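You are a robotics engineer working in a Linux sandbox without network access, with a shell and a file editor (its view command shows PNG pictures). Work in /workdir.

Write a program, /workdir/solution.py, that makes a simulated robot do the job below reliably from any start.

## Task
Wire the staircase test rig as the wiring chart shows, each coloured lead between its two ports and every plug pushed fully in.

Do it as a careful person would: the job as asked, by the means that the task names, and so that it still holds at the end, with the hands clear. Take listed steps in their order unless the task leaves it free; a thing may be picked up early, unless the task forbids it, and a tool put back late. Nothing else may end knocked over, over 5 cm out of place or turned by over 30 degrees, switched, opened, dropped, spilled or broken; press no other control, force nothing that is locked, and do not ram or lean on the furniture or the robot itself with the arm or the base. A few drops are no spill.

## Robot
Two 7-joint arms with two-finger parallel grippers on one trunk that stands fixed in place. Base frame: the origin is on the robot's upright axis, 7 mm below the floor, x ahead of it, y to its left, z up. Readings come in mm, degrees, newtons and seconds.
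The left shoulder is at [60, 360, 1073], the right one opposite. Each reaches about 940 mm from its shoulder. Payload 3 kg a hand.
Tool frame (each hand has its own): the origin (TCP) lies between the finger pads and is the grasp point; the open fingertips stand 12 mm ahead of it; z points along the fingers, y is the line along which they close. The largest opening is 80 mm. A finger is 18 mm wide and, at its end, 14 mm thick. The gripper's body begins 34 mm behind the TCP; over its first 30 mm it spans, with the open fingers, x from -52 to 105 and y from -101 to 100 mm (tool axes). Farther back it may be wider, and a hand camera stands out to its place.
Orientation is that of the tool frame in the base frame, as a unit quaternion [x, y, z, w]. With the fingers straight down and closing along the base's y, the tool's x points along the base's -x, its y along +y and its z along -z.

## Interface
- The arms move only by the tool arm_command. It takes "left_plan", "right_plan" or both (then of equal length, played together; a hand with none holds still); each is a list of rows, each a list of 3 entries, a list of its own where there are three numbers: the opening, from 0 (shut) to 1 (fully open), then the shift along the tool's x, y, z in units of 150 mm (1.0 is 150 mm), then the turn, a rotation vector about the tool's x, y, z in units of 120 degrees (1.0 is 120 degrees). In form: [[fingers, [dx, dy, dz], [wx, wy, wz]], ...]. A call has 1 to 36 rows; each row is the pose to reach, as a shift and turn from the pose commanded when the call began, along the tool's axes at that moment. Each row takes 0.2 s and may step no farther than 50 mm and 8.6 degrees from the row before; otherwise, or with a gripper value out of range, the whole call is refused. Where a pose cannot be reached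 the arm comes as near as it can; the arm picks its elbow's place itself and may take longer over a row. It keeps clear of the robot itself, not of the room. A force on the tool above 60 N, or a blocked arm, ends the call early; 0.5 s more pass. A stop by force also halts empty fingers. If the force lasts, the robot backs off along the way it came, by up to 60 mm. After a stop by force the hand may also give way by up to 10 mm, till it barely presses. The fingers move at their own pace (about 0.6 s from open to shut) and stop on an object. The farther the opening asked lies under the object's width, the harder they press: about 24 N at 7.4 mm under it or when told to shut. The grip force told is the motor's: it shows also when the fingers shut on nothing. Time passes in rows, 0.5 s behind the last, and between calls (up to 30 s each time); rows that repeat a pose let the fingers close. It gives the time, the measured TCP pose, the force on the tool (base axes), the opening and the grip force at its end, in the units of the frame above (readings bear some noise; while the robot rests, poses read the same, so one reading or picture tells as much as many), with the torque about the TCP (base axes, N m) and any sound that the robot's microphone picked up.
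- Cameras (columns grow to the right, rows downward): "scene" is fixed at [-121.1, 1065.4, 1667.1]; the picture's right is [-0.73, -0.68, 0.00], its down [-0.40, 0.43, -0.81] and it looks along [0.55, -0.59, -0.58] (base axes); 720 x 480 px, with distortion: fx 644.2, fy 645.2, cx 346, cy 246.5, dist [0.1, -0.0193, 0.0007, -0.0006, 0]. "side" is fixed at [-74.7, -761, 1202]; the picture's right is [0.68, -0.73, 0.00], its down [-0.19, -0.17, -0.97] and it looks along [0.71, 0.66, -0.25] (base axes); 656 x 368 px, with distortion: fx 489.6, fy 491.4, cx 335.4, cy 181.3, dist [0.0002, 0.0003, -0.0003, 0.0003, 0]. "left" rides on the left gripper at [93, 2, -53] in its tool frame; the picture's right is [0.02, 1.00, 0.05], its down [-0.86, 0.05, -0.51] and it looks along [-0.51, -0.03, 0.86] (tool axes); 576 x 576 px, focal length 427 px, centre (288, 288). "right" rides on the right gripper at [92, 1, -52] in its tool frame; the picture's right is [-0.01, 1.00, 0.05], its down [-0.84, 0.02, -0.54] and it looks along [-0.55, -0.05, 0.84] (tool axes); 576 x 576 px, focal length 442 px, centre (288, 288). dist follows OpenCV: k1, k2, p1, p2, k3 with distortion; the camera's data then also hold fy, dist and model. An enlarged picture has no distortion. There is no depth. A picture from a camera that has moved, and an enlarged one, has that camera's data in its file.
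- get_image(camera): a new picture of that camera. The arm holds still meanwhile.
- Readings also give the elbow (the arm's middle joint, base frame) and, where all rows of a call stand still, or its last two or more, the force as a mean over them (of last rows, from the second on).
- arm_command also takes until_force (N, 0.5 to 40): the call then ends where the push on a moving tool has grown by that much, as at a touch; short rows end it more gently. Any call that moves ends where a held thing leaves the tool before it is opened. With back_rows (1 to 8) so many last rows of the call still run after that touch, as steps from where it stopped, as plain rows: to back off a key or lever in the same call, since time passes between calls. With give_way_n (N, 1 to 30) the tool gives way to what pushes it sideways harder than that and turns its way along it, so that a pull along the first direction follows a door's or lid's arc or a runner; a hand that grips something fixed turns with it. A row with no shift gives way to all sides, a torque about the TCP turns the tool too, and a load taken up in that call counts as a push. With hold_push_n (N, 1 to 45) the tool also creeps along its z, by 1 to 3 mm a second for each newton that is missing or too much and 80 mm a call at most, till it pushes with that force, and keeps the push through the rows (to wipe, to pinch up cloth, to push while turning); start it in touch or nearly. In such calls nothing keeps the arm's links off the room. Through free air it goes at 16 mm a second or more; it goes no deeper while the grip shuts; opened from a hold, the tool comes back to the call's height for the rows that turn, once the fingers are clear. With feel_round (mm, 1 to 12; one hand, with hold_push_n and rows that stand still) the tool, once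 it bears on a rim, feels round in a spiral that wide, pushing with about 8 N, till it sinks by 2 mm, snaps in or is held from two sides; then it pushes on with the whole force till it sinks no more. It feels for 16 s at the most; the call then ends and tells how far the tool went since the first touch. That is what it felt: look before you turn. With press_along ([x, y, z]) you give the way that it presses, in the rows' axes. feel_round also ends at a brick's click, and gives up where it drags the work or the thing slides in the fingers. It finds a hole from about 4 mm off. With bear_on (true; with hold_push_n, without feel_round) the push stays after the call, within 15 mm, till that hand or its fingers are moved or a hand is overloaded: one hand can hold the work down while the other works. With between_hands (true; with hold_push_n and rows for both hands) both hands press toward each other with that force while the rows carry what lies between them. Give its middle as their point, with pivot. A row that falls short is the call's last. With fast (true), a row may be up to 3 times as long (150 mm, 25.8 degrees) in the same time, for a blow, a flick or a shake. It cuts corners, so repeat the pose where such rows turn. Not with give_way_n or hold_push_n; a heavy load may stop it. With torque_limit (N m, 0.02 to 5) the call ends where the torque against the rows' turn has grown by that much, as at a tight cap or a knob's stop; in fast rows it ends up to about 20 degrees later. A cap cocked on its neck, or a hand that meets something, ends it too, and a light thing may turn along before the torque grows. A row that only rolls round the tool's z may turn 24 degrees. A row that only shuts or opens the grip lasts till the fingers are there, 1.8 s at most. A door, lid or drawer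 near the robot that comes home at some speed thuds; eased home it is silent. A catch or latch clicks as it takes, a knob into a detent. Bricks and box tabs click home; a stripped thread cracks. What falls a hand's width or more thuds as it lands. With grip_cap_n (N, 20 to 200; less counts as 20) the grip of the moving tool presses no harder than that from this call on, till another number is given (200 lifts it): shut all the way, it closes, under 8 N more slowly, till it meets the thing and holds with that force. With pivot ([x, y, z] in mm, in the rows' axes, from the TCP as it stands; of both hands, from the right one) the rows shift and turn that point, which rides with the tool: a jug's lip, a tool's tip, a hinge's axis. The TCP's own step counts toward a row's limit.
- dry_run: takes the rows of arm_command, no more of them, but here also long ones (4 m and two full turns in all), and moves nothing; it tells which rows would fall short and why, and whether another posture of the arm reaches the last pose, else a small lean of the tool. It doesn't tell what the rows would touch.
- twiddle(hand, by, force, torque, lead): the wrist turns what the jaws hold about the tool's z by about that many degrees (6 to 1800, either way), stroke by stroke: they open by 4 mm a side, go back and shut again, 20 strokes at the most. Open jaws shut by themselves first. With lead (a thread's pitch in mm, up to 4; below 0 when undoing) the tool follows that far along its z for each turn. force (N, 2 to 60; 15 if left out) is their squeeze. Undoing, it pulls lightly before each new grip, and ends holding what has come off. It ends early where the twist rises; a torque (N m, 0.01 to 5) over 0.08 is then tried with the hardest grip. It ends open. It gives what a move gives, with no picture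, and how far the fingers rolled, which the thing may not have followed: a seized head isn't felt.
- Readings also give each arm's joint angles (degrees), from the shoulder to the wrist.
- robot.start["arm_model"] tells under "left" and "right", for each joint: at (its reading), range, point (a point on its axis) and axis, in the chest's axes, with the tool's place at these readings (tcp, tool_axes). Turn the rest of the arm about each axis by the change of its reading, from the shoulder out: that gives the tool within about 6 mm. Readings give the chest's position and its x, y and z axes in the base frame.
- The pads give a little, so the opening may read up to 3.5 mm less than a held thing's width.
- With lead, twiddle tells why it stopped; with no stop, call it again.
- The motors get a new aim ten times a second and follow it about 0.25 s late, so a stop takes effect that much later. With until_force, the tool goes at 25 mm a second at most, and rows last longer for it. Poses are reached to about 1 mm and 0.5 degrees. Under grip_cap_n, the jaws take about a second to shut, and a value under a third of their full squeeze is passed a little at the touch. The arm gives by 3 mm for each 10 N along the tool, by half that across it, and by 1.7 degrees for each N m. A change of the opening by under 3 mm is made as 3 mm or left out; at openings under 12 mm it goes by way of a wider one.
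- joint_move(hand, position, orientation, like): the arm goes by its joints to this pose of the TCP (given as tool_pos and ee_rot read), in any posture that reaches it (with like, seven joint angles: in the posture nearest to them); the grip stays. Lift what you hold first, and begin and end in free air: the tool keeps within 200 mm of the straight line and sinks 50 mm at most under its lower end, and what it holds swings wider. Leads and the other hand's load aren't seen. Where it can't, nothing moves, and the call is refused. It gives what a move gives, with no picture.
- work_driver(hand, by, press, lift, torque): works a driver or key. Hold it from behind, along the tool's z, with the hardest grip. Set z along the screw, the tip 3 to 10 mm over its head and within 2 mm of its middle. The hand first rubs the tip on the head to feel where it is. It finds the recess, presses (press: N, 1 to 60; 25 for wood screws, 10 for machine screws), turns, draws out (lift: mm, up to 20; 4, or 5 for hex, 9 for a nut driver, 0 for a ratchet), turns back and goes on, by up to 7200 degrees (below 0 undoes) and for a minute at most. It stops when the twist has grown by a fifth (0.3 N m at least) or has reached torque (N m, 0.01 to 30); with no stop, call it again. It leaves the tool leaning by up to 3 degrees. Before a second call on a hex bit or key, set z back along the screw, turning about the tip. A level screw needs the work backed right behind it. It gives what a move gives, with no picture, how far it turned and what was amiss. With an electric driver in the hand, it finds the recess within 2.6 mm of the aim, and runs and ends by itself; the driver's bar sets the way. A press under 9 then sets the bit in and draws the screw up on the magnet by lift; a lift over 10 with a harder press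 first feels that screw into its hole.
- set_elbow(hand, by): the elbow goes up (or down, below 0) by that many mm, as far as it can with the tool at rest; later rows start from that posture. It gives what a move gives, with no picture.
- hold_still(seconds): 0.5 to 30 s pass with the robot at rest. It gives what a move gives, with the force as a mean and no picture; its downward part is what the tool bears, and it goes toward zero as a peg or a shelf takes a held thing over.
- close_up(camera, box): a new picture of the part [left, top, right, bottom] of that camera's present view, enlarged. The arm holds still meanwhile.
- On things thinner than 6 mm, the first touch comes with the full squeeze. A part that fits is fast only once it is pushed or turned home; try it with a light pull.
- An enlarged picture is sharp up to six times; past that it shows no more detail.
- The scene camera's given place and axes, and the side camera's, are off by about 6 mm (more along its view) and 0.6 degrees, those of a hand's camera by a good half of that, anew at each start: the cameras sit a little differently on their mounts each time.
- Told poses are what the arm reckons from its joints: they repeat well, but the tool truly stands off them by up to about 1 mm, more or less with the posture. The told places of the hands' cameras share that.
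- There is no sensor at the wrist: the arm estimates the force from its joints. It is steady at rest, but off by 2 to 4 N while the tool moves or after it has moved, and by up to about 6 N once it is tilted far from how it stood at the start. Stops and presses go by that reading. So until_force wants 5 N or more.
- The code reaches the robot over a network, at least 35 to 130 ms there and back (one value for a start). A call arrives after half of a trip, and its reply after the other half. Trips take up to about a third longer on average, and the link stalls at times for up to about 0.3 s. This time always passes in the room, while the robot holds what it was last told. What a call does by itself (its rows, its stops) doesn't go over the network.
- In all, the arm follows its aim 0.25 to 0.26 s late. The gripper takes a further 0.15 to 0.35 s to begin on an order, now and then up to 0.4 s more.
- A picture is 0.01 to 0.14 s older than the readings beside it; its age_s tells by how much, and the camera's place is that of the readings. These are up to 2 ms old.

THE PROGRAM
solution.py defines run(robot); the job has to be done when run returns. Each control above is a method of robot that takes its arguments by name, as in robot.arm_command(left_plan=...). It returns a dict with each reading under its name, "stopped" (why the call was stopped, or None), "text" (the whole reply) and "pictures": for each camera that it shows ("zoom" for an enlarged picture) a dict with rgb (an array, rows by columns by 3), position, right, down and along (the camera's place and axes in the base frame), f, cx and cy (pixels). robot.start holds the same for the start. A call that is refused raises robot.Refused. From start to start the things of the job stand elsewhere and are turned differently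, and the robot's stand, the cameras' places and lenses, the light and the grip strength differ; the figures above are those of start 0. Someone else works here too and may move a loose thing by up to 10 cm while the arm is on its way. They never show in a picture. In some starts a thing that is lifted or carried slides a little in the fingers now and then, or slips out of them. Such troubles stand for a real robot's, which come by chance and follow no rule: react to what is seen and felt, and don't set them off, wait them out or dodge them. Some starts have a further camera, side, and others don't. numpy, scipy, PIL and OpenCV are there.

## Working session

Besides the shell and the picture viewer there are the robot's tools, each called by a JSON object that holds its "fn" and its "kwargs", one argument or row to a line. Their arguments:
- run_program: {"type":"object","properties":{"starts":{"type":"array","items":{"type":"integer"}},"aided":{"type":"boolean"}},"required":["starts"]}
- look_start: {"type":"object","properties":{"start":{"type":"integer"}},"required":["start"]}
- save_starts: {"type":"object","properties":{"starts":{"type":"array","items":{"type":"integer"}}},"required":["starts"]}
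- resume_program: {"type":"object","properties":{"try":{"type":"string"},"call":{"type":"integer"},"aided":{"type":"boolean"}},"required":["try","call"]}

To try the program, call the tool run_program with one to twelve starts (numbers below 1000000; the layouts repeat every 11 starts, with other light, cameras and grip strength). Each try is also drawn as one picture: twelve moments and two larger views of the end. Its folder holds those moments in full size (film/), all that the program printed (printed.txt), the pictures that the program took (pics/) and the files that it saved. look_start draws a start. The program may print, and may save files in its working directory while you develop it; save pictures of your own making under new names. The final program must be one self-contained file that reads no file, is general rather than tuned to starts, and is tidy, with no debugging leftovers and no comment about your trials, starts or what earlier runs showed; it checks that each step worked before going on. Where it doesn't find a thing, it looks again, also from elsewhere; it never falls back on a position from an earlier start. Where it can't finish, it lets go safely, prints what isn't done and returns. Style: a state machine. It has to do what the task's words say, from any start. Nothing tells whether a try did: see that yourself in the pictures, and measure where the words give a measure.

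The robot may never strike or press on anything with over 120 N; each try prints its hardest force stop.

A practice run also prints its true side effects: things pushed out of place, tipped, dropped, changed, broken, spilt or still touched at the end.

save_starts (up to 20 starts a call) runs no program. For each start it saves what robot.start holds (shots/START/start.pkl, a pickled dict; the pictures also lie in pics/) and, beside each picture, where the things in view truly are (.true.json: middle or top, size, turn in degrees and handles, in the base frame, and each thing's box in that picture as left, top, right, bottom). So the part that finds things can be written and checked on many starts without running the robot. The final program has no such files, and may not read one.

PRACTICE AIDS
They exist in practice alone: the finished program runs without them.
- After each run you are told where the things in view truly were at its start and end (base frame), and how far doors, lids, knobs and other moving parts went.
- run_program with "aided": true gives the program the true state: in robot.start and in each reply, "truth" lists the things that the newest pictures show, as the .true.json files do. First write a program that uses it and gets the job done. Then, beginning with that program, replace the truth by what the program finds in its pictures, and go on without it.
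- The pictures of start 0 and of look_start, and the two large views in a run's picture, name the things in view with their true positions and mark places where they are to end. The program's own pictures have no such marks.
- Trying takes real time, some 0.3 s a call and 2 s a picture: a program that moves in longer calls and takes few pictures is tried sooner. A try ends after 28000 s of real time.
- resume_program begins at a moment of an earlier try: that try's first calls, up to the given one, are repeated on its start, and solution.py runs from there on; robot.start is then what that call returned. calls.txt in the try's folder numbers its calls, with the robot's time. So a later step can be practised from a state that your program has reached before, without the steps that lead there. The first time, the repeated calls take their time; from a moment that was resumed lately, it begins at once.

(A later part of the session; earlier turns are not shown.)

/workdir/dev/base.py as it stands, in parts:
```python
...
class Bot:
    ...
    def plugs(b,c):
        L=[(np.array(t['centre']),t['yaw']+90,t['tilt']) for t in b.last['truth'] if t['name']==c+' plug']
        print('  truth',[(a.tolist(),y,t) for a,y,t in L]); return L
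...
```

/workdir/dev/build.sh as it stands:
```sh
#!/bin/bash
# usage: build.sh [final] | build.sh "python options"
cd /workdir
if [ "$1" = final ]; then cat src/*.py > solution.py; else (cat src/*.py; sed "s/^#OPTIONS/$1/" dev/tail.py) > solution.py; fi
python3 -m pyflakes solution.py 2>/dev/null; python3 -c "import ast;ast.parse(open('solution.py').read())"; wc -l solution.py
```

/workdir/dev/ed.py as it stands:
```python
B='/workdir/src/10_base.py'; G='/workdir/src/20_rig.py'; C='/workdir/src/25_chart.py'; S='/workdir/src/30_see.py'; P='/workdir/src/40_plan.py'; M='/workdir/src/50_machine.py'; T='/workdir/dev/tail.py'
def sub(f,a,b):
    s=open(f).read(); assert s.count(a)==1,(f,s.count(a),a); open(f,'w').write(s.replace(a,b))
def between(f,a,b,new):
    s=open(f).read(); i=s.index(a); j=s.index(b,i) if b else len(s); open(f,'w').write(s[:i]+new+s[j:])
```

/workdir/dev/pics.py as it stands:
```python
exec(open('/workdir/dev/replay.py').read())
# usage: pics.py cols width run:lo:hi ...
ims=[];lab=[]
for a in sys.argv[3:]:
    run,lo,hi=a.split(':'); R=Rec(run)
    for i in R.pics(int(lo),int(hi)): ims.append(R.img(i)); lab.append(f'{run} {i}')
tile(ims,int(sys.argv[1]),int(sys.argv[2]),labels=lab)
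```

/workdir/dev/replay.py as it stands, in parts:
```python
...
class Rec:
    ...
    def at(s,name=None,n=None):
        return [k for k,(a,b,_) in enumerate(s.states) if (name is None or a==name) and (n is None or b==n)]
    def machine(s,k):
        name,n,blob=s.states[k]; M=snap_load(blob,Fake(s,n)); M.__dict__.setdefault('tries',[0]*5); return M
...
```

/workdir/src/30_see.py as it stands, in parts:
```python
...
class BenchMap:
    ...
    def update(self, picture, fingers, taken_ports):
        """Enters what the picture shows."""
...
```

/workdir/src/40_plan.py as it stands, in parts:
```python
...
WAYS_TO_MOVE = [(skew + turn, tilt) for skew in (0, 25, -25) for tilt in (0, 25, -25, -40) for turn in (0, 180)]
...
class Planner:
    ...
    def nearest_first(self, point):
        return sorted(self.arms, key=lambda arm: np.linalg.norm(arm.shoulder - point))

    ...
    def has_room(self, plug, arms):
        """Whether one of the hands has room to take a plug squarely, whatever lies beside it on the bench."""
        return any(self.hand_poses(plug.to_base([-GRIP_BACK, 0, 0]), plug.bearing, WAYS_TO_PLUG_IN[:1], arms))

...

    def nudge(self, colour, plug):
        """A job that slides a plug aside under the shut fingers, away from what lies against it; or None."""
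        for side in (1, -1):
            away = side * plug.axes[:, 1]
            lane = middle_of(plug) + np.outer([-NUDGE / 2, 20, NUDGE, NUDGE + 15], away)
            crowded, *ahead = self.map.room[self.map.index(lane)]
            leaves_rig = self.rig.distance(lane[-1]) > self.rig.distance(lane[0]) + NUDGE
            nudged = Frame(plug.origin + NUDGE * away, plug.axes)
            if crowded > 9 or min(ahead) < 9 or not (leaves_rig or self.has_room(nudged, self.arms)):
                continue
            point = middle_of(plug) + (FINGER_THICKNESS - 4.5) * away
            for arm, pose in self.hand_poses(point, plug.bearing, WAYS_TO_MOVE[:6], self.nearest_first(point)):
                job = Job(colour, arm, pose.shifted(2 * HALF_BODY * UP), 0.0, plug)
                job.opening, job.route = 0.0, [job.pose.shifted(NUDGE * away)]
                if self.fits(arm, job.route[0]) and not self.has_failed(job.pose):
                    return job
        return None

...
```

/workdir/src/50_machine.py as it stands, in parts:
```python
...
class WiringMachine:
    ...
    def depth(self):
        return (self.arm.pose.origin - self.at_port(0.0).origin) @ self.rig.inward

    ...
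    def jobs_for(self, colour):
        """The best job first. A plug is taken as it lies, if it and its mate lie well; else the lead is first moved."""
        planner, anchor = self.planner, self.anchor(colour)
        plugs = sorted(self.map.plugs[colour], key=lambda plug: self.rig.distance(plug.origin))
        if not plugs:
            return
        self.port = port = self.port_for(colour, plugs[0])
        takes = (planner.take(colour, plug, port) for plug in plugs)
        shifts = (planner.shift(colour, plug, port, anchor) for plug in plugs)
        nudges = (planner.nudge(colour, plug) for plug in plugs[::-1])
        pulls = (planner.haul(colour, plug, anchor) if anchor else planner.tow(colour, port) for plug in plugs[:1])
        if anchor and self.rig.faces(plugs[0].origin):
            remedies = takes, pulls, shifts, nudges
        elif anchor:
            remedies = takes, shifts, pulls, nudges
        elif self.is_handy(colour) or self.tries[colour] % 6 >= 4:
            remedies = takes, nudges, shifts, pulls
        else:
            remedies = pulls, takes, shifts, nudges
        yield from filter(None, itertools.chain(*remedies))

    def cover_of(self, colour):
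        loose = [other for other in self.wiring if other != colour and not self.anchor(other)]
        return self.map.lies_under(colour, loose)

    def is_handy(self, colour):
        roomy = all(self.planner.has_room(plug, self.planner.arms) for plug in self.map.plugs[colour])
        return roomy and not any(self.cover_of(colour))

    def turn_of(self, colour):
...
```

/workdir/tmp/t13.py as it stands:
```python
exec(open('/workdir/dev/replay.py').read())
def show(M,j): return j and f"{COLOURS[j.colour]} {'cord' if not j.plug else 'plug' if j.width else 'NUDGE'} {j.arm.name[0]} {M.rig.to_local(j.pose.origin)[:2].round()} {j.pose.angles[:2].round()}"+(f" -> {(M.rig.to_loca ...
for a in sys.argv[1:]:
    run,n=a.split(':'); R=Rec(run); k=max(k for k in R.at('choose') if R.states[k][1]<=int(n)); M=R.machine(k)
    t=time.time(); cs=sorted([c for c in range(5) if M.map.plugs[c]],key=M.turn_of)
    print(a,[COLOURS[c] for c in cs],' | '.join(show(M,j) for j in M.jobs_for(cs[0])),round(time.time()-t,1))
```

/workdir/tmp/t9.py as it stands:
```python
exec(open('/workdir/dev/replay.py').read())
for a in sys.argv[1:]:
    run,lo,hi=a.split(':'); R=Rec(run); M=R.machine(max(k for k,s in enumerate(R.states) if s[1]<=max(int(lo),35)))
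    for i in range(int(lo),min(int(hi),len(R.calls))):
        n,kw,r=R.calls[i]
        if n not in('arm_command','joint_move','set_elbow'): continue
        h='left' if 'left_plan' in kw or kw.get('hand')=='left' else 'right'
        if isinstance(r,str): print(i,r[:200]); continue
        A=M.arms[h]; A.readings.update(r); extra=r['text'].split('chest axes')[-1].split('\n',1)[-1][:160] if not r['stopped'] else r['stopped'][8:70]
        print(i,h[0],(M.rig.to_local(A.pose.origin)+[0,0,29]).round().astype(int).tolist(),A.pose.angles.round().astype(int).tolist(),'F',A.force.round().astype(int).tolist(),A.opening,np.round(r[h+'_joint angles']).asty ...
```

```bash
cd /workdir && python3 - <<'E'
exec(open('/workdir/dev/ed.py').read())
sub(P,"    def nudge(self, colour, plug):","    def nudge(self, colour, plug, ways):")
sub(P,"WAYS_TO_MOVE[:6], self.nearest_first(point)","ways, self.nearest_first(point)")
sub(M,"""        nudges = (planner.nudge(colour, plug) for plug in plugs[::-1])
""","""        nudges = (planner.nudge(colour, plug, WAYS_TO_MOVE[:2]) for plug in plugs[::-1])
        slanted_nudges = (planner.nudge(colour, plug, WAYS_TO_MOVE[2:]) for plug in plugs[::-1])
""")
sub(M,"itertools.chain(*remedies))","itertools.chain(*remedies, slanted_nudges))")
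sub(M,"""        roomy = all(self.planner.has_room(plug, self.planner.arms) for plug in self.map.plugs[colour])
        return roomy and not any(self.cover_of(colour))
""","""        end_covered, _ = self.cover_of(colour)
        return not end_covered and all(self.planner.has_room(plug, self.planner.arms) for plug in self.map.plugs[colour])
""")
E
python3 tmp/t13.py 014_start35:460 013_start38:48 013_start34:121| cut -c1-200; dev/build.sh "DEV_CLOCK=2400; DEV_TROUBLES=10"; rm -rf tmp/src_024; cp -r src tmp/src_024
```

```text
014_start35:460 ['red'] red NUDGE r [  81. -300.] [114.  25.] -> [  61. -330.   27.] 114 0.5
013_start38:48 ['black', 'brown', 'yellow', 'blue', 'red'] black cord l [ 52. 441.] [32.  0.] -> [ 15. 508.  27.] 57 | black cord l [ 47. 469.] [13.  0.] -> [  7. 484.  27.] 40 | black cord l [-78. 39
013_start34:121 ['yellow', 'brown', 'red', 'blue'] yellow cord l [ 80. 373.] [20. 25.] -> [ 65. 451.  30.] 29 | yellow cord l [ 67. 399.] [4. 0.] -> [ 57. 424.  27.] 26 | yellow cord l [ -3. 348.] [-1
1653 solution.py
```

{"fn": "run_program", "kwargs": {
  "starts": [55,56,57,58,59,60,61,62,63,64,65,68]
}}

```text
start 55: the program ran to its end; ended at 876 s after 422 calls; force stops 0; side effects: none; picture: runs/024_start55/film.png
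truly, at the start (base frame, mm): brown test lead middle [561.0, 393.0, 750.0]; brown plug middle [673.0, 399.0, 754.0], turned -98.0 degrees; brown plug middle [667.0, 356.0, 754.0], turned -98.0 degrees; black test lead middle [612.0, 614.0, 750.0]; black plug middle [721.0, 587.0, 754.0], turned -115.0 degrees; black plug middle [702.0, 547.0, 754.0], turned -115.0 degrees; yellow test lead middle [769.0, 366.0, 750.0]; yellow plug middle [866.0, 413.0, 754.0], turned -68.0 degrees; yellow plug middle [883.0, 372.0, 754.0], turned -68.0 degrees; red test lead middle [716.0, -240.0, 750.0]; red plug middle [816.0, -191.0, 754.0], turned -76.0 degrees; red plug middle [827.0, -234.0, 754.0], turned -76.0 degrees; blue test lead middle [745.0, -308.0, 750.0]; blue plug middle [856.0, -296.0, 754.0], turned -95.0 degrees; blue plug middle [853.0, -340.0, 754.0], turned -95.0 degrees; right test rig rocker middle [787.0, 34.0, 826.0], turned to -6.0 degrees (shut -6.0, open 6.0)
truly, at the end (base frame, mm): brown test lead middle [603.0, 131.0, 771.0]; brown plug middle [699.0, 146.0, 776.0], turned -77.0 degrees; brown plug middle [688.0, 197.0, 776.0], turned -77.0 degrees; black test lead middle [623.0, 149.0, 767.0]; black plug middle [720.0, 58.0, 776.0], turned -77.0 degrees; black plug middle [670.0, 272.0, 776.0], turned -76.0 degrees; yellow test lead middle [622.0, 109.0, 779.0]; yellow plug middle [728.0, 20.0, 776.0], turned -78.0 degrees; yellow plug middle [679.0, 234.0, 776.0], turned -76.0 degrees; red test lead middle [643.0, -66.0, 763.0]; red plug middle [749.0, -68.0, 776.0], turned -77.0 degrees; red plug middle [737.0, -17.0, 776.0], turned -77.0 degrees; blue test lead middle [659.0, -15.0, 770.0]; blue plug middle [757.0, -106.0, 776.0],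 turned -77.0 degrees; blue plug middle [708.0, 109.0, 776.0], turned -77.0 degrees; left test rig rocker middle [738.0, 248.0, 826.0], turned to -6.0 degrees (shut -6.0, open 6.0)
truly, parts that move: right test rig rocker turns from -6 (shut) to 6 (open) degrees: -6 at the start, -6 to -6 on the way, -6 at the end; left test rig rocker turns from -6 (shut) to 6 (open) degrees: -6 at the start, -6 to -6 on the way, -6 at the end

start 56: the program ran to its end; ended at 1472 s after 695 calls; force stops 0; side effects: none; picture: runs/024_start56/film.png
truly, at the start (base frame, mm): brown test lead middle [769.0, 257.0, 749.0]; brown plug middle [862.0, 199.0, 751.0], turned -132.0 degrees; brown plug middle [846.0, 178.0, 751.0], turned -127.0 degrees; black test lead middle [665.0, 402.0, 747.0]; black plug middle [777.0, 409.0, 751.0], turned -98.0 degrees; black plug middle [771.0, 365.0, 751.0], turned -98.0 degrees; yellow test lead middle [775.0, 278.0, 749.0]; yellow plug middle [883.0, 302.0, 751.0], turned -87.0 degrees; yellow plug middle [883.0, 282.0, 751.0], turned -77.0 degrees; red test lead middle [822.0, -350.0, 747.0]; red plug middle [933.0, -334.0, 751.0], turned -117.0 degrees; red plug middle [913.0, -374.0, 751.0], turned -117.0 degrees; blue test lead middle [819.0, -434.0, 747.0]; blue plug middle [930.0, -433.0, 751.0], turned -101.0 degrees; blue plug middle [922.0, -476.0, 751.0], turned -101.0 degrees; left test rig rocker middle [798.0, 56.0, 823.0], turned to -6.0 degrees (shut -6.0, open 6.0)
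truly, at the end (base frame, mm): brown test lead middle [638.0, -5.0, 764.0]; brown plug middle [737.0, 20.0, 773.0], turned -92.0 degrees; brown plug middle [735.0, -32.0, 773.0], turned -92.0 degrees; black test lead middle [656.0, -33.0, 764.0]; black plug middle [732.0, -122.0, 773.0], turned -92.0 degrees; black plug middle [739.0, 96.0, 773.0], turned -91.0 degrees; yellow test lead middle [672.0, -50.0, 761.0]; yellow plug middle [731.0, -160.0, 773.0], turned -92.0 degrees; yellow plug middle [738.0, 58.0, 773.0], turned -91.0 degrees; red test lead middle [628.0, -210.0, 757.0]; red plug middle [728.0, -250.0, 773.0], turned -92.0 degrees; red plug middle [729.0, -199.0, 773.0], turned -91.0 degrees; blue test lead middle [652.0, -180.0, 771.0]; blue plug middle [727.0, -289.0, 773.0], turned -92.0 degrees; blue plug middle [734.0, -70.0, 773.0], turned -92.0 degrees
truly, parts that move: left test rig rocker turns from -6 (shut) to 6 (open) degrees: -6 at the start, -6 to -6 on the way, -6 at the end; right test rig rocker turns from -6 (shut) to 6 (open) degrees: -6 at the start, -6 to -6 on the way, -6 at the end

start 57: the program ran to its end; ended at 1077 s after 529 calls; force stops 0; side effects: none; picture: runs/024_start57/film.png
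truly, at the start (base frame, mm): brown test lead middle [666.0, 187.0, 742.0]; brown plug middle [764.0, 132.0, 746.0], turned -130.0 degrees; brown plug middle [735.0, 99.0, 746.0], turned -130.0 degrees; black test lead middle [707.0, 366.0, 742.0]; black plug middle [815.0, 337.0, 746.0], turned -116.0 degrees; black plug middle [795.0, 298.0, 746.0], turned -116.0 degrees; yellow test lead middle [803.0, 214.0, 742.0]; yellow plug middle [911.0, 185.0, 746.0], turned -117.0 degrees; yellow plug middle [891.0, 145.0, 746.0], turned -117.0 degrees; red test lead middle [777.0, -513.0, 748.0]; red plug middle [875.0, -464.0, 746.0], turned -75.0 degrees; red plug middle [887.0, -507.0, 746.0], turned -75.0 degrees; blue test lead middle [701.0, -462.0, 742.0]; blue plug middle [797.0, -519.0, 746.0], turned -132.0 degrees; blue plug middle [768.0, -552.0, 746.0], turned -132.0 degrees; left test rig rocker middle [778.0, -12.0, 819.0], turned to -6.0 degrees (shut -6.0, open 6.0)
truly, at the end (base frame, mm): brown test lead middle [607.0, -65.0, 753.0]; brown plug middle [707.0, -94.0, 768.0], turned -97.0 degrees; brown plug middle [713.0, -43.0, 768.0], turned -97.0 degrees; black test lead middle [638.0, -66.0, 756.0]; black plug middle [696.0, -184.0, 768.0], turned -97.0 degrees; black plug middle [723.0, 34.0, 768.0], turned -96.0 degrees; yellow test lead middle [624.0, -102.0, 767.0]; yellow plug middle [692.0, -223.0, 768.0], turned -97.0 degrees; yellow plug middle [718.0, -5.0, 768.0], turned -96.0 degrees; red test lead middle [599.0, -254.0, 764.0]; red plug middle [681.0, -313.0, 768.0], turned -97.0 degrees; red plug middle [687.0, -261.0, 768.0], turned -97.0 degrees; blue test lead middle [602.0, -232.0, 761.0]; blue plug middle [676.0, -351.0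, 768.0], turned -97.0 degrees; blue plug middle [703.0, -133.0, 768.0], turned -97.0 degrees; right test rig rocker middle [751.0, -230.0, 819.0], turned to -6.0 degrees (shut -6.0, open 6.0)
truly, parts that move: left test rig rocker turns from -6 (shut) to 6 (open) degrees: -6 at the start, -6 to -6 on the way, -6 at the end; right test rig rocker turns from -6 (shut) to 6 (open) degrees: -6 at the start, -6 to -6 on the way, -6 at the end

start 58: the program ran to its end; ended at 960 s after 469 calls; force stops 0; side effects: none; picture: runs/024_start58/film.png
truly, at the start (base frame, mm): brown test lead middle [706.0, 162.0, 742.0]; brown plug middle [791.0, 233.0, 746.0], turned -61.0 degrees; brown plug middle [812.0, 195.0, 746.0], turned -62.0 degrees; black test lead middle [627.0, 449.0, 742.0]; black plug middle [731.0, 408.0, 746.0], turned -123.0 degrees; black plug middle [707.0, 372.0, 746.0], turned -123.0 degrees; yellow test lead middle [793.0, 256.0, 742.0]; yellow plug middle [882.0, 292.0, 746.0], turned -57.0 degrees; yellow plug middle [906.0, 255.0, 746.0], turned -57.0 degrees; red test lead middle [660.0, -390.0, 742.0]; red plug middle [759.0, -340.0, 746.0], turned -75.0 degrees; red plug middle [770.0, -383.0, 746.0], turned -75.0 degrees; blue test lead middle [782.0, -401.0, 742.0]; blue plug middle [893.0, -391.0, 746.0], turned -124.0 degrees; blue plug middle [869.0, -428.0, 746.0], turned -124.0 degrees; left test rig rocker middle [764.0, 74.0, 817.0], turned to -6.0 degrees (shut -6.0, open 6.0)
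truly, at the end (base frame, mm): brown test lead middle [612.0, -2.0, 761.0]; brown plug middle [705.0, -15.0, 768.0], turned -90.0 degrees; brown plug middle [705.0, 36.0, 768.0], turned -90.0 degrees; black test lead middle [632.0, 5.0, 758.0]; black plug middle [705.0, -103.0, 768.0], turned -91.0 degrees; black plug middle [705.0, 111.0, 768.0], turned -90.0 degrees; yellow test lead middle [617.0, -31.0, 773.0]; yellow plug middle [705.0, -141.0, 768.0], turned -91.0 degrees; yellow plug middle [705.0, 74.0, 768.0], turned -89.0 degrees; red test lead middle [603.0, -207.0, 754.0]; red plug middle [704.0, -230.0, 768.0], turned -90.0 degrees; red plug middle [704.0, -179.0, 768.0], turned -90.0 degrees; blue test lead middle [629.0, -157.0, 766.0]; blue plug middle [704.0, -268.0, 768.0], turned -91.0 degrees; blue plug middle [705.0, -53.0, 768.0], turned -90.0 degrees
truly, parts that move: left test rig rocker turns from -6 (shut) to 6 (open) degrees: -6 at the start, -6 to -6 on the way, -6 at the end; right test rig rocker turns from -6 (shut) to 6 (open) degrees: -6 at the start, -6 to -6 on the way, -6 at the end

start 59: the program ran to its end; ended at 973 s after 475 calls; force stops 0; side effects: none; picture: runs/024_start59/film.png
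truly, at the start (base frame, mm): brown test lead middle [744.0, 121.0, 739.0]; brown plug middle [851.0, 153.0, 743.0], turned -85.0 degrees; brown plug middle [855.0, 109.0, 743.0], turned -85.0 degrees; black test lead middle [656.0, 345.0, 739.0]; black plug middle [766.0, 366.0, 743.0], turned -90.0 degrees; black plug middle [765.0, 322.0, 743.0], turned -90.0 degrees; yellow test lead middle [738.0, 241.0, 739.0]; yellow plug middle [849.0, 248.0, 743.0], turned -98.0 degrees; yellow plug middle [843.0, 204.0, 743.0], turned -98.0 degrees; red test lead middle [800.0, -494.0, 742.0]; red plug middle [902.0, -449.0, 743.0], turned -82.0 degrees; red plug middle [909.0, -493.0, 743.0], turned -82.0 degrees; blue test lead middle [652.0, -474.0, 739.0]; blue plug middle [762.0, -459.0, 743.0], turned -94.0 degrees; blue plug middle [759.0, -503.0, 743.0], turned -94.0 degrees; left test rig rocker middle [776.0, -1.0, 815.0], turned to -6.0 degrees (shut -6.0, open 6.0)
truly, at the end (base frame, mm): brown test lead middle [607.0, -50.0, 753.0]; brown plug middle [708.0, -85.0, 765.0], turned -95.0 degrees; brown plug middle [713.0, -34.0, 765.0], turned -95.0 degrees; black test lead middle [640.0, -60.0, 754.0]; black plug middle [700.0, -175.0, 765.0], turned -95.0 degrees; black plug middle [720.0, 42.0, 765.0], turned -95.0 degrees; yellow test lead middle [627.0, -95.0, 757.0]; yellow plug middle [697.0, -213.0, 765.0], turned -95.0 degrees; yellow plug middle [716.0, 4.0, 765.0], turned -95.0 degrees; red test lead middle [590.0, -271.0, 752.0]; red plug middle [689.0, -302.0, 765.0], turned -95.0 degrees; red plug middle [693.0, -251.0, 765.0], turned -95.0 degrees; blue test lead middle [614.0, -225.0, 760.0]; blue plug middle [685.0, -341.0, 765.0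], turned -95.0 degrees; blue plug middle [705.0, -123.0, 765.0], turned -95.0 degrees
truly, parts that move: left test rig rocker turns from -6 (shut) to 6 (open) degrees: -6 at the start, -6 to -6 on the way, -6 at the end; right test rig rocker turns from -6 (shut) to 6 (open) degrees: -6 at the start, -6 to -6 on the way, -6 at the end

start 60: the program ran to its end; ended at 1061 s after 500 calls; force stops 0; side effects: none; picture: runs/024_start60/film.png
truly, at the start (base frame, mm): brown test lead middle [742.0, 97.0, 738.0]; brown plug middle [854.0, 102.0, 742.0], turned -99.0 degrees; brown plug middle [848.0, 58.0, 742.0], turned -99.0 degrees; black test lead middle [740.0, 213.0, 738.0]; black plug middle [849.0, 259.0, 742.0], turned -74.0 degrees; black plug middle [837.0, 239.0, 742.0], turned -61.0 degrees; yellow test lead middle [798.0, 156.0, 738.0]; yellow plug middle [909.0, 168.0, 742.0], turned -91.0 degrees; yellow plug middle [905.0, 124.0, 742.0], turned -100.0 degrees; red test lead middle [780.0, -454.0, 739.0]; red plug middle [890.0, -451.0, 742.0], turned -130.0 degrees; red plug middle [861.0, -485.0, 742.0], turned -130.0 degrees; blue test lead middle [547.0, -678.0, 738.0]; blue plug middle [644.0, -621.0, 742.0], turned -71.0 degrees; blue plug middle [658.0, -663.0, 742.0], turned -71.0 degrees; right test rig rocker middle [728.0, -283.0, 815.0], turned to -6.0 degrees (shut -6.0, open 6.0)
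truly, at the end (base frame, mm): brown test lead middle [588.0, -112.0, 749.0]; brown plug middle [687.0, -145.0, 764.0], turned -98.0 degrees; brown plug middle [695.0, -94.0, 764.0], turned -98.0 degrees; black test lead middle [599.0, -113.0, 749.0]; black plug middle [706.0, -17.0, 764.0], turned -98.0 degrees; black plug middle [674.0, -236.0, 764.0], turned -99.0 degrees; yellow test lead middle [603.0, -152.0, 762.0]; yellow plug middle [668.0, -274.0, 764.0], turned -99.0 degrees; yellow plug middle [700.0, -56.0, 764.0], turned -98.0 degrees; red test lead middle [558.0, -322.0, 750.0]; red plug middle [655.0, -364.0, 764.0], turned -99.0 degrees; red plug middle [662.0, -312.0, 764.0], turned -100.0 degrees; blue test lead middle [590.0, -282.0, 757.0]; blue plug middle [649.0, -402.0, 764.0], turned -99.0 degrees; blue plug middle [681.0, -184.0, 764.0], turned -98.0 degrees; right test rig rocker middle [728.0, -283.0, 815.0], turned to -6.0 degrees (shut -6.0, open 6.0)
truly, parts that move: right test rig rocker turns from -6 (shut) to 6 (open) degrees: -6 at the start, -6 to -6 on the way, -6 at the end; left test rig rocker turns from -6 (shut) to 6 (open) degrees: -6 at the start, -6 to -6 on the way, -6 at the end

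start 61: the program ran to its end; ended at 1069 s after 535 calls; force stops 0; side effects: none; picture: runs/024_start61/film.png
truly, at the start (base frame, mm): brown test lead middle [647.0, 179.0, 734.0]; brown plug middle [729.0, 254.0, 737.0], turned -59.0 degrees; brown plug middle [752.0, 217.0, 737.0], turned -59.0 degrees; black test lead middle [624.0, 445.0, 734.0]; black plug middle [734.0, 456.0, 737.0], turned -96.0 degrees; black plug middle [729.0, 412.0, 737.0], turned -96.0 degrees; yellow test lead middle [762.0, 284.0, 734.0]; yellow plug middle [856.0, 320.0, 737.0], turned -64.0 degrees; yellow plug middle [875.0, 280.0, 737.0], turned -64.0 degrees; red test lead middle [663.0, -282.0, 734.0]; red plug middle [762.0, -331.0, 737.0], turned -128.0 degrees; red plug middle [735.0, -366.0, 737.0], turned -128.0 degrees; blue test lead middle [779.0, -437.0, 734.0]; blue plug middle [887.0, -460.0, 737.0], turned -113.0 degrees; blue plug middle [870.0, -501.0, 737.0], turned -113.0 degrees; left test rig rocker middle [774.0, 79.0, 807.0], turned to -6.0 degrees (shut -6.0, open 6.0)
truly, at the end (base frame, mm): brown test lead middle [616.0, -7.0, 754.0]; brown plug middle [716.0, -8.0, 759.0], turned -90.0 degrees; brown plug middle [716.0, 42.0, 759.0], turned -90.0 degrees; black test lead middle [644.0, 10.0, 751.0]; black plug middle [716.0, -95.0, 759.0], turned -90.0 degrees; black plug middle [716.0, 116.0, 759.0], turned -90.0 degrees; yellow test lead middle [631.0, -22.0, 757.0]; yellow plug middle [711.0, -132.0, 758.0], turned -90.0 degrees; yellow plug middle [716.0, 79.0, 759.0], turned -89.0 degrees; red test lead middle [618.0, -173.0, 744.0]; red plug middle [716.0, -220.0, 759.0], turned -90.0 degrees; red plug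 middle [716.0, -170.0, 759.0], turned -90.0 degrees; blue test lead middle [632.0, -152.0, 759.0]; blue plug middle [716.0, -257.0, 759.0], turned -91.0 degrees; blue plug middle [716.0, -45.0, 759.0], turned -90.0 degrees
truly, parts that move: left test rig rocker turns from -6 (shut) to 6 (open) degrees: -6 at the start, -6 to -6 on the way, -6 at the end; right test rig rocker turns from -6 (shut) to 6 (open) degrees: -6 at the start, -6 to -6 on the way, -6 at the end

start 62: the program ran to its end; ended at 892 s after 426 calls; force stops 0; side effects: none; picture: runs/024_start62/film.png
truly, at the start (base frame, mm): brown test lead middle [642.0, 171.0, 737.0]; brown plug middle [750.0, 200.0, 741.0], turned -86.0 degrees; brown plug middle [753.0, 157.0, 741.0], turned -86.0 degrees; black test lead middle [625.0, 399.0, 737.0]; black plug middle [737.0, 407.0, 741.0], turned -97.0 degrees; black plug middle [732.0, 363.0, 741.0], turned -97.0 degrees; yellow test lead middle [626.0, 248.0, 737.0]; yellow plug middle [733.0, 280.0, 741.0], turned -85.0 degrees; yellow plug middle [737.0, 236.0, 741.0], turned -85.0 degrees; red test lead middle [786.0, -370.0, 737.0]; red plug middle [880.0, -304.0, 741.0], turned -81.0 degrees; red plug middle [887.0, -348.0, 741.0], turned -81.0 degrees; blue test lead middle [682.0, -523.0, 737.0]; blue plug middle [794.0, -531.0, 741.0], turned -105.0 degrees; blue plug middle [782.0, -573.0, 741.0], turned -105.0 degrees; right test rig rocker middle [760.0, -181.0, 815.0], turned to -6.0 degrees (shut -6.0, open 6.0)
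truly, at the end (base frame, mm): brown test lead middle [598.0, -27.0, 756.0]; brown plug middle [702.0, 5.0, 764.0], turned -91.0 degrees; brown plug middle [701.0, -48.0, 764.0], turned -153.0 degrees; black test lead middle [630.0, -29.0, 755.0]; black plug middle [700.0, -141.0, 764.0], turned -91.0 degrees; black plug middle [703.0, 83.0, 764.0], turned -90.0 degrees; yellow test lead middle [620.0, -65.0, 755.0]; yellow plug middle [699.0, -180.0, 764.0], turned -91.0 degrees; yellow plug middle [702.0, 44.0, 764.0], turned -91.0 degrees; red test lead middle [596.0, -247.0, 751.0]; red plug middle [698.0, -272.0, 764.0], turned -91.0 degrees; red plug middle [699.0, -219.0, 764.0], turned -91.0 degrees; blue test lead middle [622.0, -199.0, 756.0]; blue plug middle [697.0, -311.0, 764.0], turned -91.0 degrees; blue plug middle [700.0, -88.0, 764.0], turned -91.0 degrees
truly, parts that move: right test rig rocker turns from -6 (shut) to 6 (open) degrees: -6 at the start, -6 to -6 on the way, -6 at the end; left test rig rocker turns from -6 (shut) to 6 (open) degrees: -6 at the start, -6 to -6 on the way, -6 at the end

start 63: the program ran to its end; ended at 991 s after 497 calls; force stops 0; side effects: none; picture: runs/024_start63/film.png
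truly, at the start (base frame, mm): brown test lead middle [797.0, 155.0, 736.0]; brown plug middle [904.0, 176.0, 739.0], turned -85.0 degrees; brown plug middle [907.0, 132.0, 739.0], turned -85.0 degrees; black test lead middle [817.0, 218.0, 736.0]; black plug middle [918.0, 262.0, 739.0], turned -78.0 degrees; black plug middle [928.0, 219.0, 739.0], turned -78.0 degrees; yellow test lead middle [703.0, 285.0, 736.0]; yellow plug middle [808.0, 319.0, 739.0], turned -83.0 degrees; yellow plug middle [813.0, 276.0, 739.0], turned -83.0 degrees; red test lead middle [778.0, -448.0, 736.0]; red plug middle [855.0, -369.0, 739.0], turned -57.0 degrees; red plug middle [881.0, -406.0, 739.0], turned -55.0 degrees; blue test lead middle [705.0, -494.0, 747.0]; blue plug middle [806.0, -530.0, 739.0], turned 144.0 degrees; blue plug middle [780.0, -574.0, 739.0], turned -60.0 degrees; right test rig rocker middle [758.0, -167.0, 809.0], turned to -6.0 degrees (shut -6.0, open 6.0)
truly, at the end (base frame, mm): brown test lead middle [603.0, -12.0, 746.0]; brown plug middle [705.0, -41.0, 761.0], turned -93.0 degrees; brown plug middle [707.0, 9.0, 761.0], turned -92.0 degrees; black test lead middle [624.0, -17.0, 759.0]; black plug middle [702.0, -128.0, 761.0], turned -93.0 degrees; black plug middle [711.0, 82.0, 761.0], turned -92.0 degrees; yellow test lead middle [628.0, -56.0, 752.0]; yellow plug middle [700.0, -165.0, 761.0], turned -93.0 degrees; yellow plug middle [709.0, 45.0, 761.0], turned -92.0 degrees; red test lead middle [596.0, -234.0, 748.0]; red plug middle [696.0, -251.0, 761.0], turned -93.0 degrees; red plug middle [698.0, -202.0, 761.0], turned -92.0 degrees; blue test lead middle [629.0, -178.0, 752.0]; blue plug middle [695.0, -288.0, 761.0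], turned -75.0 degrees; blue plug middle [704.0, -78.0, 761.0], turned -93.0 degrees
truly, parts that move: right test rig rocker turns from -6 (shut) to 6 (open) degrees: -6 at the start, -6 to -6 on the way, -6 at the end; left test rig rocker turns from -6 (shut) to 6 (open) degrees: -6 at the start, -6 to -6 on the way, -6 at the end

start 64: the program ran to its end; ended at 1012 s after 500 calls; force stops 0; side effects: none; picture: runs/024_start64/film.png
truly, at the start (base frame, mm): brown test lead middle [819.0, 203.0, 738.0]; brown plug middle [927.0, 181.0, 741.0], turned -113.0 degrees; brown plug middle [913.0, 140.0, 741.0], turned -113.0 degrees; black test lead middle [810.0, 396.0, 738.0]; black plug middle [921.0, 393.0, 741.0], turned -103.0 degrees; black plug middle [912.0, 351.0, 741.0], turned -103.0 degrees; yellow test lead middle [788.0, 239.0, 739.0]; yellow plug middle [881.0, 294.0, 741.0], turned -76.0 degrees; yellow plug middle [901.0, 253.0, 741.0], turned -71.0 degrees; red test lead middle [687.0, -384.0, 738.0]; red plug middle [797.0, -371.0, 741.0], turned -95.0 degrees; red plug middle [793.0, -415.0, 741.0], turned -95.0 degrees; blue test lead middle [757.0, -567.0, 738.0]; blue plug middle [850.0, -506.0, 741.0], turned -68.0 degrees; blue plug middle [866.0, -546.0, 741.0], turned -68.0 degrees; right test rig rocker middle [807.0, -161.0, 813.0], turned to -6.0 degrees (shut -6.0, open 6.0)
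truly, at the end (base frame, mm): brown test lead middle [643.0, -6.0, 748.0]; brown plug middle [746.0, -34.0, 763.0], turned -89.0 degrees; brown plug middle [745.0, 17.0, 763.0], turned -89.0 degrees; black test lead middle [664.0, -15.0, 763.0]; black plug middle [747.0, -123.0, 763.0], turned -89.0 degrees; black plug middle [744.0, 93.0, 764.0], turned -89.0 degrees; yellow test lead middle [666.0, -53.0, 756.0]; yellow plug middle [748.0, -161.0, 763.0], turned -90.0 degrees; yellow plug middle [745.0, 55.0, 763.0], turned -89.0 degrees; red test lead middle [650.0, -206.0, 748.0]; red plug middle [749.0, -251.0, 763.0], turned -89.0 degrees; red plug middle [749.0, -199.0, 763.0], turned -89.0 degrees; blue test lead middle [665.0, -184.0, 764.0]; blue plug middle [750.0, -288.0, 763.0], turned -90.0 degrees; blue plug middle [746.0, -72.0, 763.0], turned -89.0 degrees
truly, parts that move: right test rig rocker turns from -6 (shut) to 6 (open) degrees: -6 at the start, -6 to -6 on the way, -6 at the end; left test rig rocker turns from -6 (shut) to 6 (open) degrees: -6 at the start, -6 to -6 on the way, -6 at the end

start 65: the program ran to its end; ended at 819 s after 402 calls; force stops 0; side effects: none; picture: runs/024_start65/film.png
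truly, at the start (base frame, mm): brown test lead middle [728.0, 292.0, 739.0]; brown plug middle [840.0, 288.0, 743.0], turned -103.0 degrees; brown plug middle [829.0, 245.0, 743.0], turned -103.0 degrees; black test lead middle [668.0, 507.0, 739.0]; black plug middle [777.0, 531.0, 743.0], turned -89.0 degrees; black plug middle [778.0, 487.0, 743.0], turned -89.0 degrees; yellow test lead middle [594.0, 364.0, 739.0]; yellow plug middle [698.0, 402.0, 743.0], turned -81.0 degrees; yellow plug middle [705.0, 358.0, 743.0], turned -81.0 degrees; red test lead middle [754.0, -283.0, 739.0]; red plug middle [865.0, -283.0, 743.0], turned -102.0 degrees; red plug middle [856.0, -326.0, 743.0], turned -102.0 degrees; blue test lead middle [646.0, -455.0, 739.0]; blue plug middle [746.0, -404.0, 743.0], turned -74.0 degrees; blue plug middle [758.0, -446.0, 743.0], turned -74.0 degrees; right test rig rocker middle [775.0, -72.0, 815.0], turned to -6.0 degrees (shut -6.0, open 6.0)
truly, at the end (base frame, mm): brown test lead middle [597.0, 67.0, 755.0]; brown plug middle [703.0, 50.0, 765.0], turned -84.0 degrees; brown plug middle [698.0, 102.0, 765.0], turned -85.0 degrees; black test lead middle [627.0, 64.0, 755.0]; black plug middle [711.0, -39.0, 766.0], turned -85.0 degrees; black plug middle [691.0, 178.0, 765.0], turned -84.0 degrees; yellow test lead middle [630.0, 25.0, 756.0]; yellow plug middle [715.0, -77.0, 765.0], turned -85.0 degrees; yellow plug middle [694.0, 140.0, 765.0], turned -84.0 degrees; red test lead middle [618.0, -152.0, 752.0]; red plug middle [723.0, -167.0, 765.0], turned -85.0 degrees; red plug middle [719.0, -116.0, 765.0], turned -84.0 degrees; blue test lead middle [639.0, -104.0, 759.0]; blue plug middle [727.0, -206.0, 765.0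], turned -85.0 degrees; blue plug middle [706.0, 12.0, 765.0], turned -84.0 degrees
truly, parts that move: right test rig rocker turns from -6 (shut) to 6 (open) degrees: -6 at the start, -6 to -6 on the way, -6 at the end; left test rig rocker turns from -6 (shut) to 6 (open) degrees: -6 at the start, -6 to -6 on the way, -6 at the end

start 68: the program ran to its end; ended at 1054 s after 518 calls; force stops 0; side effects: none; picture: runs/024_start68/film.png
truly, at the start (base frame, mm): brown test lead middle [666.0, 186.0, 742.0]; brown plug middle [764.0, 132.0, 746.0], turned -130.0 degrees; brown plug middle [735.0, 99.0, 746.0], turned -130.0 degrees; black test lead middle [707.0, 365.0, 742.0]; black plug middle [815.0, 337.0, 746.0], turned -116.0 degrees; black plug middle [796.0, 298.0, 746.0], turned -116.0 degrees; yellow test lead middle [803.0, 214.0, 742.0]; yellow plug middle [911.0, 185.0, 746.0], turned -117.0 degrees; yellow plug middle [891.0, 145.0, 746.0], turned -117.0 degrees; red test lead middle [776.0, -513.0, 748.0]; red plug middle [875.0, -464.0, 746.0], turned -75.0 degrees; red plug middle [887.0, -507.0, 746.0], turned -75.0 degrees; blue test lead middle [701.0, -462.0, 742.0]; blue plug middle [797.0, -519.0, 746.0], turned -132.0 degrees; blue plug middle [768.0, -552.0, 746.0], turned -132.0 degrees; right test rig rocker middle [751.0, -230.0, 819.0], turned to -6.0 degrees (shut -6.0, open 6.0)
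truly, at the end (base frame, mm): brown test lead middle [615.0, -75.0, 767.0]; brown plug middle [713.0, -43.0, 768.0], turned -97.0 degrees; brown plug middle [707.0, -95.0, 768.0], turned 83.0 degrees; black test lead middle [640.0, -68.0, 762.0]; black plug middle [696.0, -184.0, 768.0], turned -97.0 degrees; black plug middle [723.0, 33.0, 768.0], turned -96.0 degrees; yellow test lead middle [618.0, -100.0, 761.0]; yellow plug middle [692.0, -223.0, 768.0], turned -97.0 degrees; yellow plug middle [718.0, -5.0, 768.0], turned -96.0 degrees; red test lead middle [583.0, -288.0, 757.0]; red plug middle [681.0, -313.0, 768.0], turned -97.0 degrees; red plug middle [687.0, -261.0, 768.0], turned -97.0 degrees; blue test lead middle [615.0, -232.0, 760.0]; blue plug middle [676.0, -351.0, 768.0], turned -97.0 degrees; blue plug middle [702.0, -133.0, 768.0], turned -97.0 degrees; right test rig rocker middle [751.0, -230.0, 819.0], turned to -6.0 degrees (shut -6.0, open 6.0)
truly, parts that move: right test rig rocker turns from -6 (shut) to 6 (open) degrees: -6 at the start, -6 to -6 on the way, -6 at the end; left test rig rocker turns from -6 (shut) to 6 (open) degrees: -6 at the start, -6 to -6 on the way, -6 at the end
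```

```bash
cd /workdir && python3 dev/log.py 024_start61 024_start56; cat > dev/tr.sh <<'E'
for d in /workdir/runs/$1_*; do echo "$(basename $d): $(grep -h 'TROUBLE\|NO SNAP\|set_down\|Not done\|Traceback\|DEV STOP' $d/printed.txt | sed -E 's/ \|.*//; s/ +/ /g' | cut -c1-60 | tr '\n' ';') untw $(grep -c untwist $d/printed.txt)"; done
E
bash dev/tr.sh 024
```

```text
== 024_start61 ; 45G black pL [-8 483] [-7] P0t17; 77G black pL [-39 437] [55] P5t18; 109G brown cL [-146 210] [-56 0] o18 -> [-225 510] -133; 129G brown pL [-135 360] [-47] P2t18; 160G brown pL [-87 361] [65] P3t14; 191G yellow pL [139 346] [25] P1t18; 222G yellow pL [52 337] [45 0] -> [20 351] 28; 242G yellow pL [17 348] [37] P6t17 NO SNAP g6 6.2 NO SNAP g6 6.2 NO SNAP g6 6.0 NO SNAP g6 6.2; 313G red cR [-124 -168] [53 0] o18 -> [-225 -390] 120; 334G red pR [-102 -273] [31] P8t19; 364G red pR [-62 -324] [-33] P7t18; 395G blue cR [-17 -336] [65 0] o18 -> [-75 -390] 86; 415G blue pR [93 -366] [-7] P9t13; 446G blue pR [37 -383] [-25] P4t18 inspect@473 g5 0.4 g6 6.2 NO SNAP inspect@487 g5 0.4 g6 5.8 NO SNAP inspect@500 g5 0.2 g6 5.8 NO SNAP inspect@514 g5 0.6 g6 6.0 NO SNAP inspect@527 g5 0.6 g6 6.0 g7 0.4 g8 0.4 g9 -0.2 g0 0.4 g1 0.2 g2 0.0 g3 -0.0 g4 0.2 finish@532 All leads are in. real 1170
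== 024_start56  untwist r 80 7; 46G black pL [5 463] [-7] P0t17; 77G black pL [-12 453] [51 0] -> [-156 323] 79; 109G black cL [-154 201] [-15 0] o18 -> [-118 352] -15; 141G black cL [-94 276] [-86 0] o18 -> [-140 397] -86; 174G brown cL [-44 373] [-84 0] -> [-135 600] -110; 208G yellow pL [-13 469] [-47] o23 P1t20; 254G brown NUDGE L [-46 428] [-65 0] o0 -> [-14 444] -65; 268G black pL [-129 286] [-88 0] o36 -> [-133 58] -48; 293G black cR [-170 82] [-16 0] -> [-86 -68] -16 TROUBLE drag: the hand met something, or lost what it held | r13 force; 315G brown cL [-62 383] [-35 0] o18 -> [15 570] -29; 336G brown pL [-44 399] [-117] P2t18; 368G brown pL [-184 421] [86] o31 P3t17; 400G yellow pR [-134 203] [73] P6t18; 432 black cL [-164 101] [-121 0] o19 -> [-73 382] -121; 435G black pL [-173 71] [-57 0] -> [-136 283] -102 TROUBLE grip: the fingers closed to 3.5 mm | None; 474 black cR [-141 49] [-18 25] o23 -> [-158 -51] -18; 476G red cR [13 -274] [103 25] -> [-225 -510] 125 untwist r 60 14; 498G red pR [-88 -389] [7] o17 P8t17; 529G red pR [-82 -403] [-87] P7t17; 559G blue cR [3 -350] [-92 0] o18 -> [-75 -420] -76; 579G blue pR [87 -346] [15] P9t19; 610G blue pR [54 -376] [-21] P4t18; 642 black pR [-112 12] [-57]; 644 black cL [-138 125] [-164 0] o18 -> [-70 361] -164; 647 black cR [-155 66] [-47 0] -> [-164 236] 72; 650 black cL [-137 126] [-172 0] o18 -> [-68 354] -172; 653 black cL [-154 68] [-226 0] -> [-168 238] -111; 655G black pR [-114 13] [-53] o19 aim@665 P5t28 inspect@686 g5 0.6 g6 0.6 g7 0.6 g8 0.8 g9 0.6 g0 0.4 g1 0.6 g2 0.4 g3 0.4 g4 -0.0 finish@692 All leads are in. real 1703
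024_start55:  untw 4
024_start56:  TROUBLE drag: the hand met something, or lost what it held; TROUBLE grip: the fingers closed to 3.5 mm; untw 2
024_start57:  untw 3
024_start58:  untw 0
024_start59:  untw 4
024_start60:  untw 5
024_start61: NO SNAP;NO SNAP;NO SNAP;NO SNAP;NO SNAP;NO SNAP;NO SNAP;NO SNAP; untw 0
024_start62:  untw 5
024_start63:  untw 2
024_start64:  untw 0
024_start65:  untw 0
024_start68:  untw 13
```

```bash
cd /workdir && python3 tmp/t9.py 024_start61:251:286 | cut -c1-62; grep -A3 "insert port 6" runs/024_start61/printed.txt; grep untwist runs/024_start68/printed.txt | tr -d '\n'; python3 dev/pics.py 4 420 024_start61:250:292
```

```text
251 l [-80, -63, 62] [0, 18, 0] F [-1, 0, -1] 11.1 [48, 55, -8
252 l [-79, -63, 63] [0, 18, 0] F [-1, 0, -2] 11.1 [48, 55, -9
253 r [-100, -310, 112] [79, 23, 0] F [0, 0, 0] 80.1 [-3, 25, 
255 l [-79, -63, 48] [0, 18, 0] F [-1, 1, 0] 11.1 [48, 57, -9,
257 l [-39, -63, 37] [0, 18, 0] F [-1, 0, -1] 10.9 [44, 65, -7
258 l [-37, -63, 37] [0, 18, 0] F [-2, -1, -1] 10.9 [44, 65, -
259 l [-31, -63, 36] [0, 18, 0] F [-2, 0, -2] 10.9 [44, 67, -7
260 l [-26, -63, 36] [1, 17, 0] F [-30, 11, 3] 10.9 [43, 68, -
261 l [-25, -63, 37] [1, 17, 0] F [-45, 15, 8] 10.9 [43, 69, -
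262 l [-25, -63, 37] [1, 17, 1] F [-48, 16, 8] 10.9 [43, 69, -
263 l [-25, -63, 37] [1, 17, 1] F [-50, 17, 8] 10.9 [43, 69, -
264 l [-25, -63, 37] [0, 17, 0] F [-10, 1, 0] 10.9 [43, 68, -6
265 l [-25, -63, 37] [1, 17, 0] F [-3, -2, -2] 10.9 [43, 68, -
266 l [-24, -63, 37] [0, 18, 0] F [-1, 0, -1] 21.9 [43, 68, -7
267 l [-24, -63, 59] [0, 18, 0] F [-2, -1, -2] 21.9 [43, 65, -
268 l [-24, -63, 59] [0, 18, 0] F [-2, 0, -3] 80.1 [43, 65, -7
269 l [-24, -63, 130] [0, 18, 0] F [-1, -1, -2] 80.1 [44, 57, 
271 l [-47, -62, 131] [0, 10, 0] F [0, -1, -2] 21.9 [42, 55, -
272 l [-49, -64, 35] [0, 10, 0] F [-2, 1, -1] 21.9 [42, 66, -3
273 l [-49, -64, 35] [0, 10, 0] F [-1, 1, -1] 4.1 [42, 66, -3,
274 l [-48, -64, 35] [0, 9, 0] F [-39, 13, 9] 3.9 [41, 67, -3,
275 l [-48, -64, 35] [0, 9, 1] F [-51, 18, 12] 3.9 [41, 68, -3
276 l [-49, -64, 35] [0, 10, 0] F [-12, 3, 2] 3.9 [42, 67, -3,
277 l [-48, -64, 35] [0, 10, 0] F [-3, 0, -1] 4.1 [42, 66, -3,
278 l [-48, -64, 35] [0, 10, 0] F [-2, 1, -2] 21.9 [42, 66, -3
279 l [-49, -63, 58] [0, 10, 0] F [-1, -1, 0] 21.9 [42, 63, -3
280 l [-49, -63, 58] [0, 10, 0] F [-1, -1, 0] 79.7 [42, 63, -3
281 l [-49, -63, 131] [0, 10, 0] F [-2, 0, -2] 79.7 [42, 55, -
283 l [-48, -63, 131] [0, 10, 0] F [-1, 0, -1] 22.3 [42, 56, -
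284 l [-48, -63, 35] [0, 10, 0] F [-1, 0, 0] 22.3 [41, 66, -3,
285 l [-47, -63, 35] [0, 10, 0] F [0, -1, 1] 4.4 [41, 66, -3, 
[257 526s] insert port 6 tilt 17.9 place [-17.4   0.   13.7]
[260 532s] push depth 3.8 off [ 0.  -1.2]
NO SNAP
[270 548s] check_seat 
   untwist r -57 -43   untwist l -61 -22   untwist r -121 -42   untwist r -61 -45   untwist r -122 -43   untwist r -60 -45   untwist r -100 -36   untwist r -63 -46   untwist l -127 -47   untwist r -65 -48   untwist r -122 -52   untwist r -70 -48   untwist r -125 6
```

View /workdir/tmp/m.png

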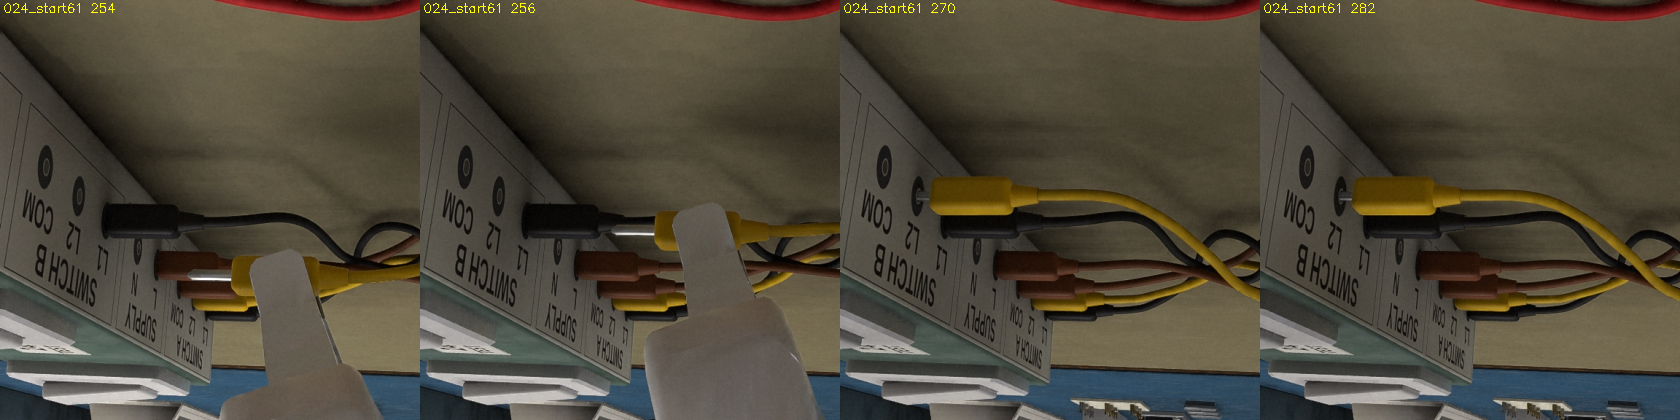

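```bash
cd /workdir && cat > tmp/t18.py <<'E'
exec(open('/workdir/dev/replay.py').read())
for run in sys.argv[1:]:
    R=Rec(run); out=[]
    for k in R.at('push'):
        M=R.machine(k); A=M.arm; seq=[]
        for i in range(R.states[k][1],R.states[k+1][1]):
            r=R.calls[i][2]; A.readings.update(r); F=M.rig.axes.T@A.force
            if F[0]<-15: seq.append((round(M.depth(),1),*F.round().astype(int).tolist(),'snap' in str(r.get('heard'))))
        if not seq: out.append(f'{A.name[0]}{M.port} none'); continue
        j=next((j for j,s in enumerate(seq) if s[-1]),-1); top=min(seq,key=lambda s:s[1])
        out.append(f"{A.name[0]}{M.port}"+(f" s{j}" if j else '')+f" {top[1]},{top[2]},{top[3]}"+(f" pre{seq[j-1][:4]}" if j>0 else ''))
    print(run,' | '.join(out))
E
python3 tmp/t18.py 024_start61 024_start55 024_start58 024_start62 024_start65 024_start59
```

```text
024_start61 l0 s1 -39,6,9 pre(np.float64(9.8), -23, 3, 4) | l5 s1 -36,11,8 pre(np.float64(8.8), -23, 8, 5) | l2 s1 -35,5,7 pre(np.float64(10.0), -21, 2, 4) | l3 s1 -35,10,8 pre(np.float64(8.7), -25, 5, 6) | l1 s1 -35,6,7 pre(np.float64(10.0), -23, 4, 4) | l6 s-1 -50,17,8 | l6 s-1 -51,18,12 | l6 s-1 -55,19,14 | l6 s-1 -51,16,12 | r8 s1 -38,-5,8 pre(np.float64(11.4), -25, -4, 4) | r7 s1 -36,-7,6 pre(np.float64(9.8), -22, -6, 3) | r9 s1 -39,-3,11 pre(np.float64(8.7), -22, -2, 7) | r4 s1 -38,-12,9 pre(np.float64(10.2), -22, -8, 4) | r6 s-1 -49,-6,9 | r6 s-1 -49,-9,15 | r6 s-1 -53,-9,14 | r6 s-1 -50,-7,13
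024_start55 l0 -27,6,4 | l5 -25,6,2 | l2 -29,9,0 | l3 -28,9,5 | l1 -30,6,4 | l6 -26,10,3 | r9 -24,-4,6 | r4 -27,-7,8 | r8 -24,-6,5 | r7 -28,-4,6
024_start58 l0 -36,6,11 | l5 -36,14,8 | l2 -34,4,8 | l3 s1 -37,9,8 pre(np.float64(10.5), -19, 3, 4) | l1 -37,5,8 | l6 -35,14,8 | r8 s1 -40,-1,5 pre(np.float64(12.7), -24, 0, 2) | r7 -36,-3,8 | r9 s1 -36,-4,9 pre(np.float64(10.4), -23, -3, 5) | r4 -37,-7,8
024_start62 l0 s1 -42,9,10 pre(np.float64(13.2), -22, 4, 5) | l5 -37,18,9 | l1 -37,9,10 | r6 s1 -42,-4,10 pre(np.float64(13.4), -20, -2, 3) | l2 -37,7,8 | r3 s1 -43,-10,7 pre(np.float64(12.7), -25, -6, 2) | r9 -35,0,8 | r4 -36,-6,8 | r8 -38,-1,11 | r7 -36,-4,6
024_start65 l1 -36,4,14 | l6 -36,11,10 | l0 -35,2,8 | l5 -36,11,9 | l2 -36,4,8 | l3 -36,5,11 | r9 -34,-2,7 | r4 -37,-7,10 | r8 -37,-2,7 | r7 -35,-3,8
024_start59 l0 -37,8,10 | l1 -35,7,8 | r5 -38,-5,8 | r6 -36,-6,12 | l2 -38,9,8 | l3 -38,15,11 | r9 -38,-1,10 | r4 -38,-7,7 | r8 -35,0,7 | r7 -37,-3,10
```

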